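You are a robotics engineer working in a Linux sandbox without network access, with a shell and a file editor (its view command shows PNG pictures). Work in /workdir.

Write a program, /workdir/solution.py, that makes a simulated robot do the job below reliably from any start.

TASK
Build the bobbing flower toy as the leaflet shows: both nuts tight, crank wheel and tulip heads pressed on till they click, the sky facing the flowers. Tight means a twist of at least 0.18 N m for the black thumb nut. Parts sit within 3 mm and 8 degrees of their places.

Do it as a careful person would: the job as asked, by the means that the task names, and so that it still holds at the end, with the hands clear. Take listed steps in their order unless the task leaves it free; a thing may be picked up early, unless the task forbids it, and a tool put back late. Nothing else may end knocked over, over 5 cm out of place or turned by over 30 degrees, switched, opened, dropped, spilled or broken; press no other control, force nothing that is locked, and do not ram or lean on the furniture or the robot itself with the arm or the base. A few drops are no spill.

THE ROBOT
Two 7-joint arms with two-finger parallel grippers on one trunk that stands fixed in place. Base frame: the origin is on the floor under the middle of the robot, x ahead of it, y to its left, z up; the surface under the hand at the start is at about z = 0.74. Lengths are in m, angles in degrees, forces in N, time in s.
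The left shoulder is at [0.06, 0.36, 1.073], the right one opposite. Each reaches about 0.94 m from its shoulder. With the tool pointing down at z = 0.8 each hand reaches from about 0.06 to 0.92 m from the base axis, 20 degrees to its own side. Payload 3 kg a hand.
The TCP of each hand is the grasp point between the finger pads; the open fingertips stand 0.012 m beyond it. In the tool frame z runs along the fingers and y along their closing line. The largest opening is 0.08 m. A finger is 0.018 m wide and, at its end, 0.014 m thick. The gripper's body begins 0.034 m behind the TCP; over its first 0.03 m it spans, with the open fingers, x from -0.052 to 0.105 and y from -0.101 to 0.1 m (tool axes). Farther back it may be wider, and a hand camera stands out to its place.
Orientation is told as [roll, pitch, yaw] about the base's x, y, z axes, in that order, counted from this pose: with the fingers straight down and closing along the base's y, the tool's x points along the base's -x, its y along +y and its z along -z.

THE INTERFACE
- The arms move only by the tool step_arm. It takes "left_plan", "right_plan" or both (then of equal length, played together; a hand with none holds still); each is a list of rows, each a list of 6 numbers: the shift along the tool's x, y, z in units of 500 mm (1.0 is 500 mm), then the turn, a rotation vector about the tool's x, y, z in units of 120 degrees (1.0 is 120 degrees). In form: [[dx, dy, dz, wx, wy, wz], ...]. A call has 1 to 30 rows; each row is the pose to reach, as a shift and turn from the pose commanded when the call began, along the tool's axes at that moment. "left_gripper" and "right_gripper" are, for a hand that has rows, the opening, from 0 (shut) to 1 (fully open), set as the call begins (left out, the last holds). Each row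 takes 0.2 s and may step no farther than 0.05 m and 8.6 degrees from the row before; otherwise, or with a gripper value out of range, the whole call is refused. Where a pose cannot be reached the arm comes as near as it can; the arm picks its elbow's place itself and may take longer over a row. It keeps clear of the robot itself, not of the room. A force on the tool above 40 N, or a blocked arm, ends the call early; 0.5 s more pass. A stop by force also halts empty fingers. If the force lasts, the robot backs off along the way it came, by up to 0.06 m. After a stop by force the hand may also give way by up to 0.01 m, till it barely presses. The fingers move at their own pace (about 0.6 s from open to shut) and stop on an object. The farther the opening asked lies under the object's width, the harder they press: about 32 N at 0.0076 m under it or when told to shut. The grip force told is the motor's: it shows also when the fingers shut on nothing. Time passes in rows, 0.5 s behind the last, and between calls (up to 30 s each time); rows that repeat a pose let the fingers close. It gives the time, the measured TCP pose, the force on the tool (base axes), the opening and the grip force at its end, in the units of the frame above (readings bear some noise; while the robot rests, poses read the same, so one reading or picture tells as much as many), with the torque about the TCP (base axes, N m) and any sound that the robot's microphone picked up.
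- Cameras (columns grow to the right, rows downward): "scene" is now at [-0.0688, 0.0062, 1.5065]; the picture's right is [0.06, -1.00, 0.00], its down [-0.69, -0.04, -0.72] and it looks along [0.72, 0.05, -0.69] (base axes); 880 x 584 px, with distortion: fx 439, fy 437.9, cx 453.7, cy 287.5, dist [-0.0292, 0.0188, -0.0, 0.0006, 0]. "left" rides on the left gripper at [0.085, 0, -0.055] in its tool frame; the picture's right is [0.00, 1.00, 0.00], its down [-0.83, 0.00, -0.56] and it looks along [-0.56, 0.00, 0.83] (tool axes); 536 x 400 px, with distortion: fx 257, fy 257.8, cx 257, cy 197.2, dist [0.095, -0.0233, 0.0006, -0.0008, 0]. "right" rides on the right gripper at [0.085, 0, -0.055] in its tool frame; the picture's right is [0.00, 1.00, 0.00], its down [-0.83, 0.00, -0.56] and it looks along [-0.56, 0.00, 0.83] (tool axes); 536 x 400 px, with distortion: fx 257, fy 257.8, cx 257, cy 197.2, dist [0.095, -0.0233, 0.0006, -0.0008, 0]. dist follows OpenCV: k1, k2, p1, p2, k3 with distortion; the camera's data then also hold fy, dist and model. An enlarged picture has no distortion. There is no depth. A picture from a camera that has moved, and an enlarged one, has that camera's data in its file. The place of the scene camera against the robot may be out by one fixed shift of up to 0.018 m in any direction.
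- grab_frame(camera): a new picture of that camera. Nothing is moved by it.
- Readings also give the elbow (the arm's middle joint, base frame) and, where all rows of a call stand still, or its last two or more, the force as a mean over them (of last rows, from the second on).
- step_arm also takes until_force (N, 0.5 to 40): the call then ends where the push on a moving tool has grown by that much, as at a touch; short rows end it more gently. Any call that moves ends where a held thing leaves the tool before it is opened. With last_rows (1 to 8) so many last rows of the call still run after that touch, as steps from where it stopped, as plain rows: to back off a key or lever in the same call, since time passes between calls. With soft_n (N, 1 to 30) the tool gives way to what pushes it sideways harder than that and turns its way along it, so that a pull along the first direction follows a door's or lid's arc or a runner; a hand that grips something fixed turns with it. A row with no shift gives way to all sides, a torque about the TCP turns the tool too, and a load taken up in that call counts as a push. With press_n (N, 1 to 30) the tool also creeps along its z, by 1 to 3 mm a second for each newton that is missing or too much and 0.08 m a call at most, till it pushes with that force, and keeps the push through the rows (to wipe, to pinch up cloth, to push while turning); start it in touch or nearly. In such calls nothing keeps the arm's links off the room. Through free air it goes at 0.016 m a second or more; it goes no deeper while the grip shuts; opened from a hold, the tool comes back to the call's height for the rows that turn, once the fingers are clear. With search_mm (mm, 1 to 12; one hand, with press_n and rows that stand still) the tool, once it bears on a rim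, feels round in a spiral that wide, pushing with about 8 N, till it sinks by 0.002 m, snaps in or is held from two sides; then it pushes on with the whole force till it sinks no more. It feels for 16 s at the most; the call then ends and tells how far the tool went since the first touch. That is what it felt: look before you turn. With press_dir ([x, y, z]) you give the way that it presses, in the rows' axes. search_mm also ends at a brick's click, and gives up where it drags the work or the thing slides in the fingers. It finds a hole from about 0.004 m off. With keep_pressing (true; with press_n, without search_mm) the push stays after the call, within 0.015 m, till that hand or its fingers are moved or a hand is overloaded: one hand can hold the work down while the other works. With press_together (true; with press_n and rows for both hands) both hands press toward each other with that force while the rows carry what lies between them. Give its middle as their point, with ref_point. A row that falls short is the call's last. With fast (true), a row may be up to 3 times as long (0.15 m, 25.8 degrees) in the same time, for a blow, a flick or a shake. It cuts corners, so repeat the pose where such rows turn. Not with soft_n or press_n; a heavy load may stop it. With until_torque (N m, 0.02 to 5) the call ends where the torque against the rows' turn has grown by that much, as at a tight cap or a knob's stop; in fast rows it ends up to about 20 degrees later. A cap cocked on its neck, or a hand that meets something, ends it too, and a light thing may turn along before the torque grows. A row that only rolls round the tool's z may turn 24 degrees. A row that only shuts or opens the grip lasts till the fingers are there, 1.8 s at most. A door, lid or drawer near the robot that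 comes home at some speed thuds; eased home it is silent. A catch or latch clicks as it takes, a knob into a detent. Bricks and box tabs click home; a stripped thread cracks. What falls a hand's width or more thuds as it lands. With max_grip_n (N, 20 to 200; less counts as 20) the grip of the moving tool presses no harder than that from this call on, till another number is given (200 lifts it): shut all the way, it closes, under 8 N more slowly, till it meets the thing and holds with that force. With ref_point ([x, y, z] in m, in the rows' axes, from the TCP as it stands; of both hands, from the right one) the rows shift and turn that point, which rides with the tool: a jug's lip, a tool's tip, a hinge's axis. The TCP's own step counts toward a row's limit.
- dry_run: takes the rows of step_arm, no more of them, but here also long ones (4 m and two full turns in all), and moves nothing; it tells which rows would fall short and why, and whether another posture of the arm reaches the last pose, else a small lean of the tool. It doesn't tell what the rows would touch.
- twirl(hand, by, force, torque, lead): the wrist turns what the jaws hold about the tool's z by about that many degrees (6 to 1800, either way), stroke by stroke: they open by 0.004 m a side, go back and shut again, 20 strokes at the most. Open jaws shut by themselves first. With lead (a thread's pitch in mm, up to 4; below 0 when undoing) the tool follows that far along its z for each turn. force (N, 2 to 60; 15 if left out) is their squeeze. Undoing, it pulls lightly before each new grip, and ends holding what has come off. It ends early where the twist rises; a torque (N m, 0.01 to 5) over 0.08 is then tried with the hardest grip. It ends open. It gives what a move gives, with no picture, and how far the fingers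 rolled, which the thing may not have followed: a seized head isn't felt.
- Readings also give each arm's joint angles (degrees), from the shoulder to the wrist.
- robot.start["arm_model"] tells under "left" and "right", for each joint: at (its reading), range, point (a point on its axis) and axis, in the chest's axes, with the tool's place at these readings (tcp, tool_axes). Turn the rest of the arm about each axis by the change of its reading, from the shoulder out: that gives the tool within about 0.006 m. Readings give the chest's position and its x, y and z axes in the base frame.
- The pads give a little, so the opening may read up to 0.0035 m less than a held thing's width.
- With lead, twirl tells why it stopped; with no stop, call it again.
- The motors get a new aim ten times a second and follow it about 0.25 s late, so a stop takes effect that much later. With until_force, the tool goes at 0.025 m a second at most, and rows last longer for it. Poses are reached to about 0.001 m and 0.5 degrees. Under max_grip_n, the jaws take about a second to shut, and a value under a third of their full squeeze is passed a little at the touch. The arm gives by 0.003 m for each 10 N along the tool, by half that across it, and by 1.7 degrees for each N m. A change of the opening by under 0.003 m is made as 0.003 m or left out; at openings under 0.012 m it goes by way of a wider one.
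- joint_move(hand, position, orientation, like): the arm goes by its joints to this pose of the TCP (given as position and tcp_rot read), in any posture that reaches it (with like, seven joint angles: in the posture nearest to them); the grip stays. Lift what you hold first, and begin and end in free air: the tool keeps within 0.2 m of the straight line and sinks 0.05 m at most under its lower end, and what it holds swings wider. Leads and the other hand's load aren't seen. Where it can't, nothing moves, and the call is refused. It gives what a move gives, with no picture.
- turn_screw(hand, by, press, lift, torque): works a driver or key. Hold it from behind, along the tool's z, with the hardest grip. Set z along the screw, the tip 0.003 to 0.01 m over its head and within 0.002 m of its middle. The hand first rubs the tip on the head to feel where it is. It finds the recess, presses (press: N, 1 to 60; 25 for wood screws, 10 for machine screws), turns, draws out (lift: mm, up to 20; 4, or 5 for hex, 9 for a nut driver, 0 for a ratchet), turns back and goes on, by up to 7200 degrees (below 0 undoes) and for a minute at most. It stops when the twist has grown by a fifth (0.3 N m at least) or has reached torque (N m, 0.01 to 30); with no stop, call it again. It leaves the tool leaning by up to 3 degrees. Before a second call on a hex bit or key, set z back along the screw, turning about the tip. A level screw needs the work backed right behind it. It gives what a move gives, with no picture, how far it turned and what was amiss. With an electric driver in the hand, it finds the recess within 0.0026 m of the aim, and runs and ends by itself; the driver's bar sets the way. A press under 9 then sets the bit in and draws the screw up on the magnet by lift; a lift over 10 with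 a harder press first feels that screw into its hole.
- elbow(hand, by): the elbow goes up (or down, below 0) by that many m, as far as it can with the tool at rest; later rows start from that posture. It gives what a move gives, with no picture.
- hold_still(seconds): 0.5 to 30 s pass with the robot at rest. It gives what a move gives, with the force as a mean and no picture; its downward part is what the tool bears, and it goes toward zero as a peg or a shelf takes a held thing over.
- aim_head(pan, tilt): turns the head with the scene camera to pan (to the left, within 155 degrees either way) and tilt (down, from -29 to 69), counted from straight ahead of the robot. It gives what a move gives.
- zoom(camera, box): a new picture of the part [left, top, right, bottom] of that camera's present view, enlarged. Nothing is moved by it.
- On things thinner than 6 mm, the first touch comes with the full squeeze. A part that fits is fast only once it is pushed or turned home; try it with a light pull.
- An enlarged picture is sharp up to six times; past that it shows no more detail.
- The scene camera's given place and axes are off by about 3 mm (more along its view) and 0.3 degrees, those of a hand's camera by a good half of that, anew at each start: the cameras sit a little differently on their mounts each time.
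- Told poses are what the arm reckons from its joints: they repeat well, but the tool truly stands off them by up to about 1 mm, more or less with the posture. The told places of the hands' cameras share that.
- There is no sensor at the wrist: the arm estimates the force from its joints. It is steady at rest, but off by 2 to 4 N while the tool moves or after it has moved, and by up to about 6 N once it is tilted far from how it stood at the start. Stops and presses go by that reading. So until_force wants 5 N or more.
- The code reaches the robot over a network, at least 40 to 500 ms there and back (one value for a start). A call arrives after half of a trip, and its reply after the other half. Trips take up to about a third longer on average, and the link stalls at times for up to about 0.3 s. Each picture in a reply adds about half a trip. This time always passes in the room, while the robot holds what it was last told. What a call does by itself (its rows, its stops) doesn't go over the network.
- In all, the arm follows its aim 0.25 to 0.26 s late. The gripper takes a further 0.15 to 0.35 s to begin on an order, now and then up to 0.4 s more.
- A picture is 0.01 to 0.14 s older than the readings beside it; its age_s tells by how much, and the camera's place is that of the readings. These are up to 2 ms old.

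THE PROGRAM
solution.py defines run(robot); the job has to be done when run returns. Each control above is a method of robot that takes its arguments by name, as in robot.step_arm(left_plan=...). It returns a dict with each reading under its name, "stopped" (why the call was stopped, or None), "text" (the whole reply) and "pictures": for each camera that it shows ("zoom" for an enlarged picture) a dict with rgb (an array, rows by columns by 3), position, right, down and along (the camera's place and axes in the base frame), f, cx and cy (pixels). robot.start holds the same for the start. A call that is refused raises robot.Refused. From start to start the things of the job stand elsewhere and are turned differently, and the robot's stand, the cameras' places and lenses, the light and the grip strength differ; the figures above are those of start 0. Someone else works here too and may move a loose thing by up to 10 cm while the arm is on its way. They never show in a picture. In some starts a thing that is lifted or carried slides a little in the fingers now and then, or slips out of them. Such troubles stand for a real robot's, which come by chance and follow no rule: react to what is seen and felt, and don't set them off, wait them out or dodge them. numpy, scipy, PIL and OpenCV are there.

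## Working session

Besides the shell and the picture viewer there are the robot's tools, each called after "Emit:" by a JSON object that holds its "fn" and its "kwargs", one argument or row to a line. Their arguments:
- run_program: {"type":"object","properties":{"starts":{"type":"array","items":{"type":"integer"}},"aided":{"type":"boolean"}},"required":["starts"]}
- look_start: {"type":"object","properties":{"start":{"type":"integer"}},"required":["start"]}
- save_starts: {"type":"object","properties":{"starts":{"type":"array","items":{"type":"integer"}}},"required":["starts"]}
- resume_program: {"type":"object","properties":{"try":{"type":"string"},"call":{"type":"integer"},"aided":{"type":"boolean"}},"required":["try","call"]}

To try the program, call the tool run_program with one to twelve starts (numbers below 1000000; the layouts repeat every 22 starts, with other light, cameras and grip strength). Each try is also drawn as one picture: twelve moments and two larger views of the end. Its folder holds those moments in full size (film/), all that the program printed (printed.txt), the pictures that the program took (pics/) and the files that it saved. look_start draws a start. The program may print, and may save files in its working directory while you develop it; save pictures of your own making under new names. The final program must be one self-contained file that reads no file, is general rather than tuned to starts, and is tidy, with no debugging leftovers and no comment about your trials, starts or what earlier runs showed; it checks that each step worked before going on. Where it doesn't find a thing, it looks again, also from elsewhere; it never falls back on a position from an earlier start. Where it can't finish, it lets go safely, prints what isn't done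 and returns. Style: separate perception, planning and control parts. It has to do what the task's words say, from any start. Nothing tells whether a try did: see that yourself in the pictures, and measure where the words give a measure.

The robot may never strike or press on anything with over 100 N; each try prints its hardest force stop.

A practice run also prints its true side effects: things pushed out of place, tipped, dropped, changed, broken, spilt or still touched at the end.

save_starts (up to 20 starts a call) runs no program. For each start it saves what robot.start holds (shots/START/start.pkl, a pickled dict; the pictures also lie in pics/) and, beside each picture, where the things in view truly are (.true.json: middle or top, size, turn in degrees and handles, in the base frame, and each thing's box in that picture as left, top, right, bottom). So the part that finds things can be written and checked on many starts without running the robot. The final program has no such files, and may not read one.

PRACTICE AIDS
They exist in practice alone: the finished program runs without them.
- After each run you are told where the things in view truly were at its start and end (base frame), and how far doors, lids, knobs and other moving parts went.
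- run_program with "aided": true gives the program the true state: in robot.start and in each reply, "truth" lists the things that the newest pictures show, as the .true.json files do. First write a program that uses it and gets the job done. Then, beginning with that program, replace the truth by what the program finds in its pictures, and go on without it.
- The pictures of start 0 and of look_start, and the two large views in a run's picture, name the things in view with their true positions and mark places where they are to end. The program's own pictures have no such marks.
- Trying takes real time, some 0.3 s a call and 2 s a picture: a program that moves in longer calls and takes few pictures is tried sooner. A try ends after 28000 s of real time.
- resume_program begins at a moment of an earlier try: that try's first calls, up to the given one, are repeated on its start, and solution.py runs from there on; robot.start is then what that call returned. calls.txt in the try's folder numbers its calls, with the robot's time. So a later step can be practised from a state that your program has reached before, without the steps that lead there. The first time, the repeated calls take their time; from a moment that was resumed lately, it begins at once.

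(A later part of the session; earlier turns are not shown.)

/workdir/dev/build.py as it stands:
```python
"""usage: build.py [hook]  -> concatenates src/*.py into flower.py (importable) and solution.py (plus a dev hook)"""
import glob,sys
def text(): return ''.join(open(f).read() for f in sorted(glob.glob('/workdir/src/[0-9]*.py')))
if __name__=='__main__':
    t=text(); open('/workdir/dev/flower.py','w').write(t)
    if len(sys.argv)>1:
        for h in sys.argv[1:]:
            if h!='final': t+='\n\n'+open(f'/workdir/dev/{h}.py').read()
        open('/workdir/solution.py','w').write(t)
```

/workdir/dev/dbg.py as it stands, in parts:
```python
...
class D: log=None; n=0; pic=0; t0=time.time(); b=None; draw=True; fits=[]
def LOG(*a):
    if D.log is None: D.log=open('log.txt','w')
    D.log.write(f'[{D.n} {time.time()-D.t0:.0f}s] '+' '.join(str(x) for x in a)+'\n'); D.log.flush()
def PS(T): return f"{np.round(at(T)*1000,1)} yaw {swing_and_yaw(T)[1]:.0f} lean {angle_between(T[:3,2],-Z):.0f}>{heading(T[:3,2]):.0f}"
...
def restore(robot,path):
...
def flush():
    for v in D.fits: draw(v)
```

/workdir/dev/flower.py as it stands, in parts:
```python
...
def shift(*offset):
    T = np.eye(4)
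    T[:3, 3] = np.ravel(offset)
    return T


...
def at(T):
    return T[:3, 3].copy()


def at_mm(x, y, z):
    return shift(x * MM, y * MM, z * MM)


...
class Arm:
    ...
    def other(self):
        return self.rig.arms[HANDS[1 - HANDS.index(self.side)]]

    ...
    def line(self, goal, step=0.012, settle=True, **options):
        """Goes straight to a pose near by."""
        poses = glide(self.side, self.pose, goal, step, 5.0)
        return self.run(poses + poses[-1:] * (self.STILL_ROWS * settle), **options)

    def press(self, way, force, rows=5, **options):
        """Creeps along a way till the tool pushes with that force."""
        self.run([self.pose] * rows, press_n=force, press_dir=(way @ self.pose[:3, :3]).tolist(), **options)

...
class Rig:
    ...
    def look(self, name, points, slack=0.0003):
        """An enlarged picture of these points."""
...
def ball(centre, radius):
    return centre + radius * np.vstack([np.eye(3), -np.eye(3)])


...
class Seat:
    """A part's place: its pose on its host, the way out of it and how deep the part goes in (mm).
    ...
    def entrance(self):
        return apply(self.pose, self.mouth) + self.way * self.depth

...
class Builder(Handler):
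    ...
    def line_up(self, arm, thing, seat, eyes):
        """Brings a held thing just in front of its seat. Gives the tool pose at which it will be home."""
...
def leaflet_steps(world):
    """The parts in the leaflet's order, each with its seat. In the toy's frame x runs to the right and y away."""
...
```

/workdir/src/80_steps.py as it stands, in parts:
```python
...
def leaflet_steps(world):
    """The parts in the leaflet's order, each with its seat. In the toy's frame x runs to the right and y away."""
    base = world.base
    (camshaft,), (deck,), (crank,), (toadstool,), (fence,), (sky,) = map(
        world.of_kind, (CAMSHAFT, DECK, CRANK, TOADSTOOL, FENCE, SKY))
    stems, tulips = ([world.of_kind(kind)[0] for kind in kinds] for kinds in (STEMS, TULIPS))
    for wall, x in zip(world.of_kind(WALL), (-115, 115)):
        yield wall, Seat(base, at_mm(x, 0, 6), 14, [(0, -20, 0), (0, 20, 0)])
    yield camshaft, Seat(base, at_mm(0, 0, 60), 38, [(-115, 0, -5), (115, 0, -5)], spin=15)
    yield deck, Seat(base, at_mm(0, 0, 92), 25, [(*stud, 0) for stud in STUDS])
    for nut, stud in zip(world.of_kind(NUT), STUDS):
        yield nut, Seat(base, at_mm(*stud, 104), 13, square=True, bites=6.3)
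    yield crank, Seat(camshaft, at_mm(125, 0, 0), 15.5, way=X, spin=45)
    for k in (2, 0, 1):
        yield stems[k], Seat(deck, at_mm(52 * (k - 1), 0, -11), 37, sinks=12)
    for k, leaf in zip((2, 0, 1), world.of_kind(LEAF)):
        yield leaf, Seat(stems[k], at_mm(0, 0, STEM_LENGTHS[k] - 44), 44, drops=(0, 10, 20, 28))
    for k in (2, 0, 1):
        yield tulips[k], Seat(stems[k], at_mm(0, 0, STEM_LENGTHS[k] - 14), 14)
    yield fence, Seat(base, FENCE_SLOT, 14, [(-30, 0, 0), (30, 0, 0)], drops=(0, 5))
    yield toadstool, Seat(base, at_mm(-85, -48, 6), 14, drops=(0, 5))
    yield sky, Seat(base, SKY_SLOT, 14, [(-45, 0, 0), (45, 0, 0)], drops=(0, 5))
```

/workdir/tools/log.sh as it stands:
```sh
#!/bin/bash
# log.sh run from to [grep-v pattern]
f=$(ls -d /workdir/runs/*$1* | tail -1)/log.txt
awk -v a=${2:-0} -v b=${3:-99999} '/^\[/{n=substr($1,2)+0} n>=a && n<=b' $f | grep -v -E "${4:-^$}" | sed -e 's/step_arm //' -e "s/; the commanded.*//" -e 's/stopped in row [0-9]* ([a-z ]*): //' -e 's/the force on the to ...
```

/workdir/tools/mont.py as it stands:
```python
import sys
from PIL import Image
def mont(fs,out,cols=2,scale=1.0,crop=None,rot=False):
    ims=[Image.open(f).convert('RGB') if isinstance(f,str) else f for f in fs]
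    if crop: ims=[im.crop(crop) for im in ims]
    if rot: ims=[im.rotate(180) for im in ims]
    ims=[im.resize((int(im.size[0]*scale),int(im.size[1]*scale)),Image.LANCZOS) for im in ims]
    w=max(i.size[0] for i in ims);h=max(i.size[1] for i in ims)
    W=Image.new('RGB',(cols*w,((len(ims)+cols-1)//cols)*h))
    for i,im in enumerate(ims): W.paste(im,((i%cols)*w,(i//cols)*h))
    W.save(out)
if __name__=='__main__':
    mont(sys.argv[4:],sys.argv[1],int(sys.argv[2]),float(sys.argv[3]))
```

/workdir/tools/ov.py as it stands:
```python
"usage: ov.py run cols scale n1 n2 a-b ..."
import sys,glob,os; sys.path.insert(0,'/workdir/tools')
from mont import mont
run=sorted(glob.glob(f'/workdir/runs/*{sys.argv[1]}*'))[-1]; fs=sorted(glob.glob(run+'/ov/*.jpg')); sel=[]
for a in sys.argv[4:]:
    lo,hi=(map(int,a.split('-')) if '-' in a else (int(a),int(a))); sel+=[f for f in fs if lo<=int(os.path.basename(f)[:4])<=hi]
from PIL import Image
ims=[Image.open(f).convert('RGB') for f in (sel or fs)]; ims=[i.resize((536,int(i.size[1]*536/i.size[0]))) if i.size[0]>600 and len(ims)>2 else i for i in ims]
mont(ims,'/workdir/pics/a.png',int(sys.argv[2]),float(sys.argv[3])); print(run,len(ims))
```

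View /workdir/pics/a.png

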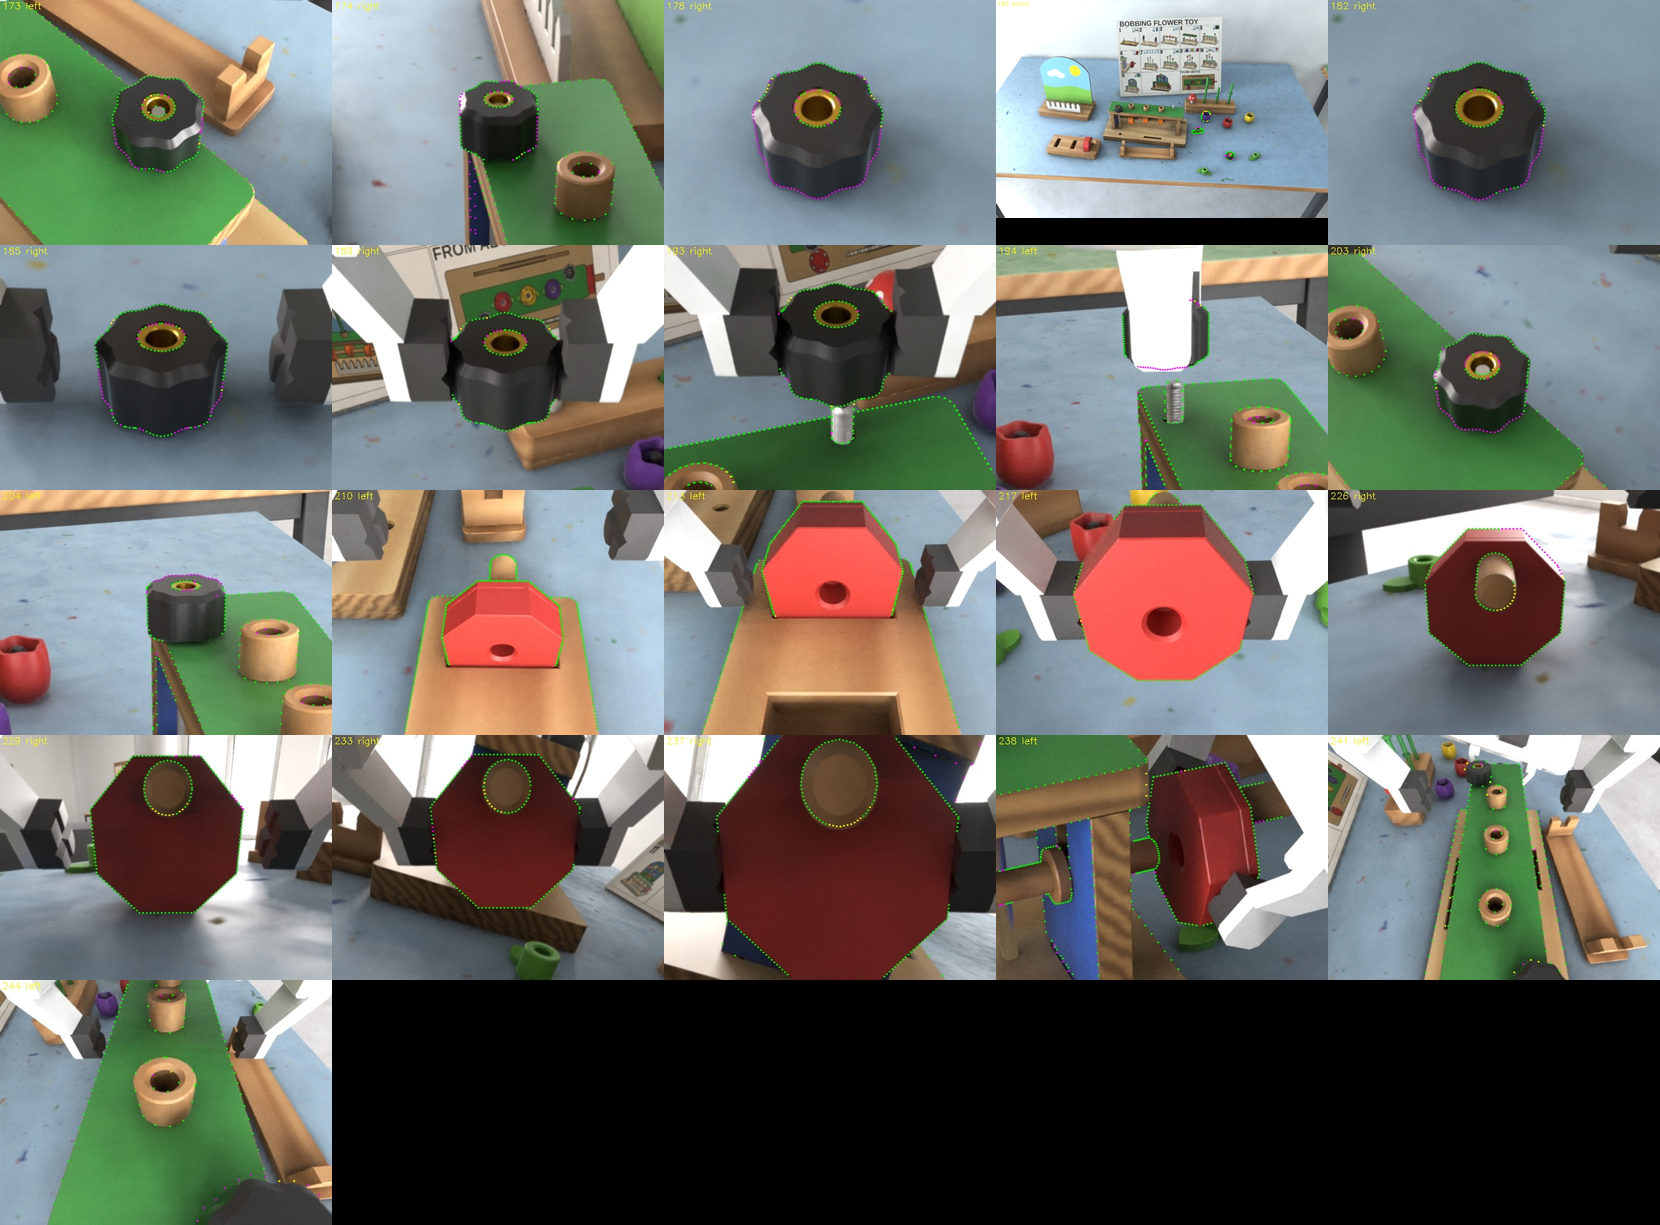

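```bash
cd /workdir && tools/log.sh 028 236 999 | head -30; cat > dev/t3.py <<'E'
def run(robot):
    b=restore(robot,'/workdir/runs/028_start0/cp_steady.pkl'); w=b.world; arm=b.arms['right']
    t,s=list(leaflet_steps(w))[6]
    def shot():
        v=b.rig.look('scene',ball(s.entrance[0],.04)); os.makedirs('ov',exist_ok=True); cv2.imwrite(f'ov/{D.n:04d}.jpg',v.rgb[...,::-1].astype('u1'))
    try:
        home=b.line_up(arm,t,s,['right','scene']); LOG('home',PS(home))
        out=lambda:LOG('>>> out',round((at(arm.pose)-at(home))@s.way*1000,1),'left',at(arm.other.pose)*1000,arm.other.force)
        arm.line(home,.0015,until_force=7); out(); shot()
        for f in (10,15,20,25,30):
            arm.press(-s.way,f,rows=8); out(); shot()
    except Mishap as e: print('MISHAP',e)
    finally: flush()
E
python dev/build.py dbg t3; tail -n 1 runs/028_start0/calls.txt
```

```text
[236] left 9 {} [535.3 12.7 922.8] yaw -30 lean 6>-33 F [-2.4 0.9 1.1] o 79.8 
[236] -> second_eye left 5.5s
[236] measure right crank wheel
[238] fit [237, 238] grp s0.77 n124 d[ 0.3 -0.8 -0.2 -0.1 -0.1 0. ] {left: [0.7, -1.2, -0.2]}
[238] fit [237, 238] crank wheel s0.92 n366 d[ 0.1 0.1 -0.1 0.3 0.2 0.4] {left: [0.4, 0.1, 0.5]}
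[238] fit [237, 238] crank wheel s0.91 n353 d[0.1 0.1 0.1 0.1 0.1 0. ] | camshaft s0.92 n91 d[ 1. 0.2 0.8 0. -0. 0.1] {left: [0.7, -0.0, 0.1]}
[239] right 4 {until_force: 8} [ 709.6 -108.1 802.2] yaw 88 lean 34>57 F [ 0.3 -0.7 0.2] o 47.9 
[239] home [711.8 -87.6 803.1] yaw 88 lean 34>57
[239] grips_on base left
[239] -> grips_on 
 pick left [727.1 49.1 838.1] yaw -96 lean 0>-176 open 78 back [ 0. 0. 55.] cost 0.0 in-part [ 0. 0. 98.]
 place left [727.1 49.1 838.1] yaw -96 lean 0>-176 open 78 back [ 0. 0. 55.] cost 0.0 in-part [ 0. 0. 98.] 0.3s
[240] left 17 {left_gripper: 0.971} [726.9 48.7 893.1] yaw -96 lean 0>174 F [-1.6 0. 2.5] o 79.8 
[241] fit [241] grp s0.98 n164 d[-0.3 1.4 0.1 0.2 0.3 -0.2] {}
[242] left 1 {} [727.1 50.2 882.8] yaw -97 lean 0>173 F [-0.6 0.3 1.5] o 79.8 
[243] left 7 {until_force: 8} [727.1 51. 838.2] yaw -96 lean 0>174 F [-2.1 -0.1 0.7] o 79.8 
[244] fit [244] grp s0.86 n123 d[ 0.5 -0.4 -0. -0.1 -0.1 0.2] {}
[245] left 1 {left_gripper: 0.0} [726.9 51.1 838.3] yaw -96 lean 1>174 F [-3.4 0.1 1.5] o 55.6 
[245] === checkpoint steady call 245
245 992.0 s step_arm
```

Emit:
{"fn": "resume_program", "kwargs": {
  "try": "028_start0",
  "call": 245
}}

```text
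start 0: the program ran to its end; ended at 994 s after 2 calls; force stops 0; side effects: toy deck is still touched; toy crank is still touched; picture: runs/029_start0/film.png
truly, at the start (base frame, m): crank toy base middle [0.785, 0.074, 0.798], turned -91.0 degrees; blue side wall middle [0.634, 0.351, 0.791], turned -95.0 degrees; blue side wall middle [0.628, 0.293, 0.791], turned -95.0 degrees; camshaft middle [0.658, 0.033, 0.773], turned 99.0 degrees; green deck middle [0.579, 0.025, 0.753], turned -91.0 degrees; medium green stem middle [0.867, -0.256, 0.809], turned -90.0 degrees; leaf pair middle [0.739, -0.136, 0.747], turned -75.0 degrees; long green stem middle [0.867, -0.164, 0.821], turned -90.0 degrees; leaf pair middle [0.551, -0.146, 0.747], turned -109.0 degrees; short green stem middle [0.867, -0.21, 0.798], turned -90.0 degrees; leaf pair middle [0.624, -0.319, 0.747], turned -56.0 degrees; red toadstool middle [0.867, -0.118, 0.784], turned -90.0 degrees; white fence middle [0.805, 0.37, 0.775], turned -97.0 degrees; sky board middle [0.867, 0.363, 0.852], turned -97.0 degrees; black thumb nut middle [0.627, -0.156, 0.748], turned -71.0 degrees; black thumb nut middle [0.619, -0.235, 0.748], turned -107.0 degrees
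truly, at the end (base frame, m): crank toy base middle [0.726, 0.05, 0.798], turned -96.0 degrees; blue side wall middle [0.739, 0.165, 0.789], turned -96.0 degrees; blue side wall middle [0.714, -0.064, 0.789], turned -96.0 degrees; camshaft middle [0.724, 0.043, 0.801], turned -6.0 degrees; green deck middle [0.727, 0.05, 0.845], turned -96.0 degrees; leaf pair middle [0.739, -0.136, 0.747], turned -75.0 degrees; leaf pair middle [0.551, -0.146, 0.747], turned -109.0 degrees; leaf pair middle [0.624, -0.319, 0.747], turned -56.0 degrees; red toadstool middle [0.867, -0.118, 0.784], turned -90.0 degrees; white fence middle [0.805, 0.37, 0.775], turned -97.0 degrees; sky board middle [0.867, 0.363, 0.852], turned -97.0 degrees; black thumb nut middle [0.716, 0.144, 0.852], turned -35.0 degrees; black thumb nut middle [0.736, -0.043, 0.852], turned -170.0 degrees; red crank wheel middle [0.711, -0.115, 0.799], turned -6.0 degrees; red tulip head middle [0.775, -0.246, 0.755], turned -75.0 degrees; yellow tulip head middle [0.81, -0.331, 0.755], turned -97.0 degrees
MISHAP the camshaft isn't where it was
```

```bash
cd /workdir && W=300 tools/log.sh 029; python tools/ov.py 029 4 0.62
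```

```text
[245] measure right crank wheel
[247] fit [246, 247] grp s0.83 n121 d[-1.5 -1.9 0.2 0. -0.1 0.5] {scene: [-1.2, -2.0, -0.4]}
[247] fit [246, 247] crank wheel s0.91 n206 d[-0. -0.1 -0.1 -0.3 -0.8 -0.4] {}
[247] fit [246, 247] crank wheel s0.92 n204 d[ 0. 0. -0. -0. 0. -0.1] | camshaft s0.44 n43 d[-0.4 1. -0.1 0. 0. -0.2] {scene: [0.4, -1.0, 1.2]}
[247] !! measure the camshaft isnt where it was
/workdir/runs/029_start0 2
```

View /workdir/pics/a.png

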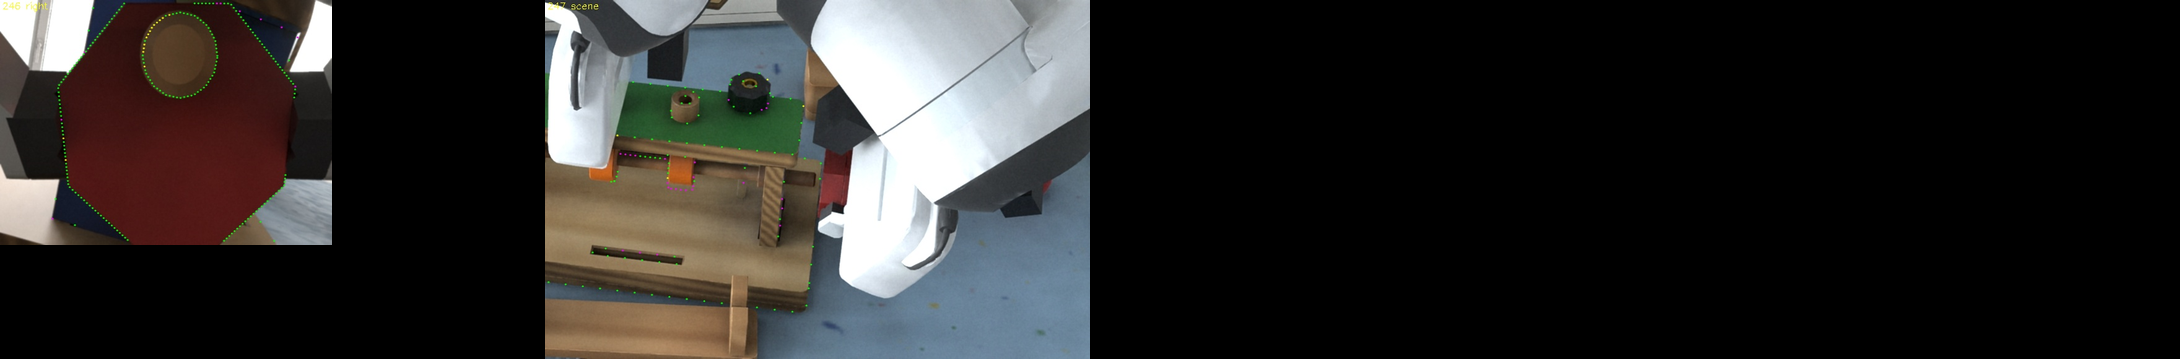

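```bash
cd /workdir && python - <<'E'
p='src/80_steps.py'; s=open(p).read()
s=s.replace("Seat(camshaft, at_mm(125, 0, 0), 15.5,","Seat(base, at_mm(125, 0, 60), 15.5,")
open(p,'w').write(s)
p='dev/t3.py'; s=open(p).read()
s=s.replace("home=b.line_up(arm,t,s,['right','scene']); LOG","home=shift(s.way*-.0205)@arm.pose; LOG")
open(p,'w').write(s)
E
python dev/build.py dbg t3
```

```text
(no output)
```

Emit:
{"fn": "resume_program", "kwargs": {
  "try": "028_start0",
  "call": 245
}}

```text
start 0: the program ran to its end; ended at 1009 s after 12 calls; force stops 0; side effects: toy deck is still touched; toy crank is still touched; picture: runs/030_start0/film.png
truly, at the start (base frame, m): crank toy base middle [0.785, 0.074, 0.798], turned -91.0 degrees; blue side wall middle [0.634, 0.351, 0.791], turned -95.0 degrees; blue side wall middle [0.628, 0.293, 0.791], turned -95.0 degrees; camshaft middle [0.658, 0.033, 0.773], turned 99.0 degrees; green deck middle [0.579, 0.025, 0.753], turned -91.0 degrees; medium green stem middle [0.867, -0.256, 0.809], turned -90.0 degrees; leaf pair middle [0.739, -0.136, 0.747], turned -75.0 degrees; long green stem middle [0.867, -0.164, 0.821], turned -90.0 degrees; leaf pair middle [0.551, -0.146, 0.747], turned -109.0 degrees; short green stem middle [0.867, -0.21, 0.798], turned -90.0 degrees; leaf pair middle [0.624, -0.319, 0.747], turned -56.0 degrees; red toadstool middle [0.867, -0.118, 0.784], turned -90.0 degrees; white fence middle [0.805, 0.37, 0.775], turned -97.0 degrees; sky board middle [0.867, 0.363, 0.852], turned -97.0 degrees; black thumb nut middle [0.627, -0.156, 0.748], turned -71.0 degrees; black thumb nut middle [0.619, -0.235, 0.748], turned -107.0 degrees
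truly, at the end (base frame, m): crank toy base middle [0.731, 0.065, 0.798], turned -95.0 degrees; blue side wall middle [0.742, 0.18, 0.789], turned -95.0 degrees; blue side wall middle [0.721, -0.049, 0.789], turned -95.0 degrees; camshaft middle [0.73, 0.06, 0.801], turned -5.0 degrees; green deck middle [0.732, 0.064, 0.845], turned -95.0 degrees; leaf pair middle [0.739, -0.136, 0.747], turned -75.0 degrees; long green stem middle [0.867, -0.164, 0.821], turned -90.0 degrees; leaf pair middle [0.551, -0.146, 0.747], turned -109.0 degrees; short green stem middle [0.867, -0.21, 0.798], turned -90.0 degrees; leaf pair middle [0.624, -0.319, 0.747], turned -56.0 degrees; white fence middle [0.805, 0.37, 0.775], turned -97.0 degrees; sky board middle [0.867, 0.363, 0.852], turned -97.0 degrees; black thumb nut middle [0.72, 0.159, 0.852], turned -34.0 degrees; black thumb nut middle [0.743, -0.028, 0.852], turned -169.0 degrees; red crank wheel middle [0.718, -0.079, 0.8], turned -7.0 degrees; red tulip head middle [0.775, -0.246, 0.755], turned -75.0 degrees
```

```bash
cd /workdir && W=300 tools/log.sh 030; python tools/ov.py 030 3 0.9
```

```text
[245] home [712.3 -87.8 802.9] yaw 88 lean 34>57
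[246] right 17 {until_force: 7} [ 710.7 -100.6 803.3] yaw 88 lean 34>57 F [ 0.3 -0.4 -1.3] o 47.9 STOP touch
[246] >>> out 12.9 left [727.4 52. 838.4] [-1.4 1.4 -0.7]
[248] right 8 {press_n: 10, } [712.6 -87.4 803. ] yaw 88 lean 34>56 F [-4. -8.8 1.3] o 47.9 
[248] TEXT right joints allow a turn about the tools z of: [250.0, -170.0]
[248] >>> out -0.4 left [727.8 53.5 838.1] [ 0.4 3.8 -0.8]
[250] right 8 {press_n: 15, } [713.8 -84.1 803.2] yaw 88 lean 34>56 F [ -3.7 -14.4 0.8] o 47.9 
[250] TEXT right joints allow a turn about the tools z of: [0.0, -170.0]
[250] >>> out -3.9 left [728.6 55.7 838.3] [-0.1 8.9 -0.2]
[252] right 8 {press_n: 20, } [714.9 -80.1 803.3] yaw 88 lean 34>56 F [ -5.6 -19.7 3.2] o 47.9 
[252] TEXT right joints allow a turn about the tools z of: [0.0, -170.0] | heard: snap
[252] >>> out -8.0 left [729.6 58.9 838.2] [-0.2 12.6 -0.8]
[254] right 8 {press_n: 25, } [716.3 -76.2 803.8] yaw 88 lean 34>56 F [ -6.2 -23.8 1.3] o 47.9 
[254] TEXT right joints allow a turn about the tools z of: [0.0, -170.0]
[254] >>> out -12.0 left [730.7 62.3 838.1] [ 2.5 15.9 -1.2]
[256] right 8 {press_n: 30, } [717.6 -72.4 803.5] yaw 88 lean 34>55 F [ -5.5 -28. 0.3] o 47.9 
[256] TEXT right joints allow a turn about the tools z of: [0.0, -170.0]
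[256] >>> out -15.9 left [731.7 65.1 838.3] [ 2.3 21. 1.4]
/workdir/runs/030_start0 6
```

View /workdir/pics/a.png

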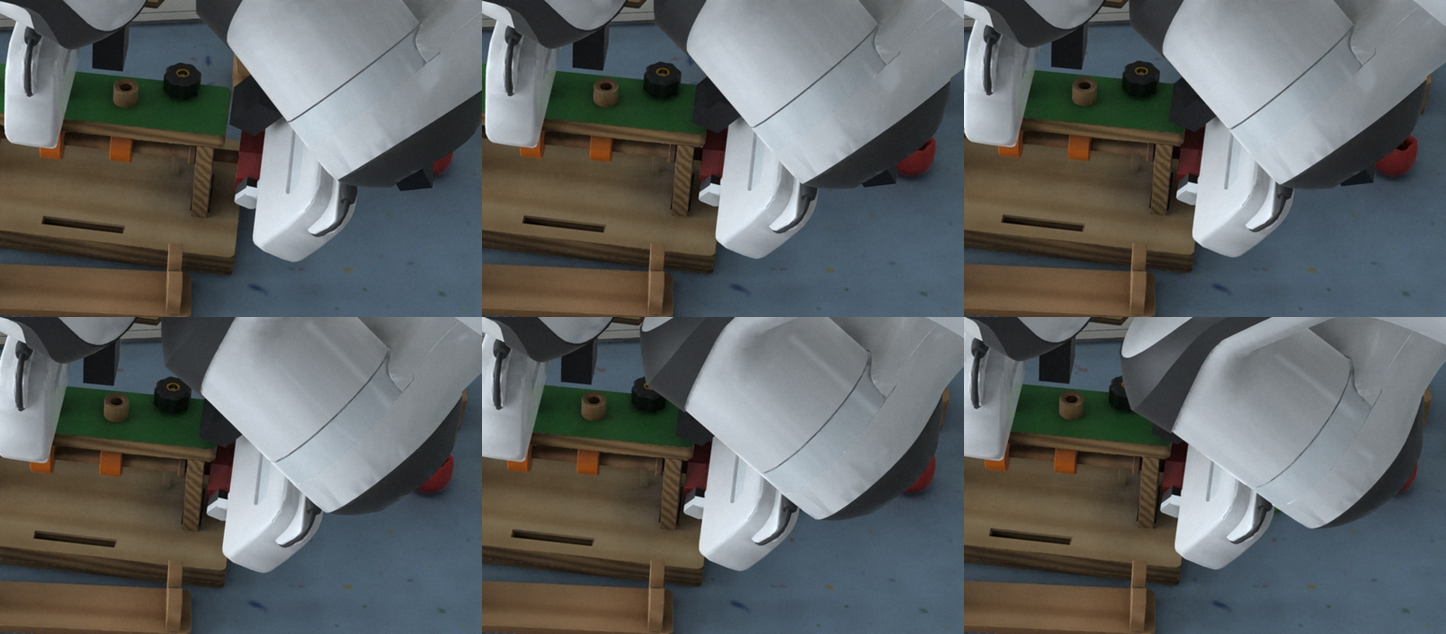

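```bash
cd /workdir; wc -l src/*.py; ls dev tools; ls runs | tail -5
```

```text
  110 src/10_geometry.py
  244 src/20_shapes.py
  137 src/25_things.py
  312 src/30_vision.py
  138 src/35_world.py
  438 src/50_planning.py
  134 src/60_control.py
  418 src/70_job.py
   32 src/80_steps.py
 1963 total
dev:
W.pkl
__pycache__
build.py
dbg.py
flower.py
labels.pkl
lib0.py
models0.py
s1.py
s2.py
survey.py
t1.py
t2.py
t3.py
worlds.pkl

tools:
ba.py
cp.py
data.py
dry.py
grid.py
label.py
log.sh
mont.py
ov.py
shots.py
top.py
worlds.py
026_start0
027_start0
028_start0
029_start0
030_start0
```

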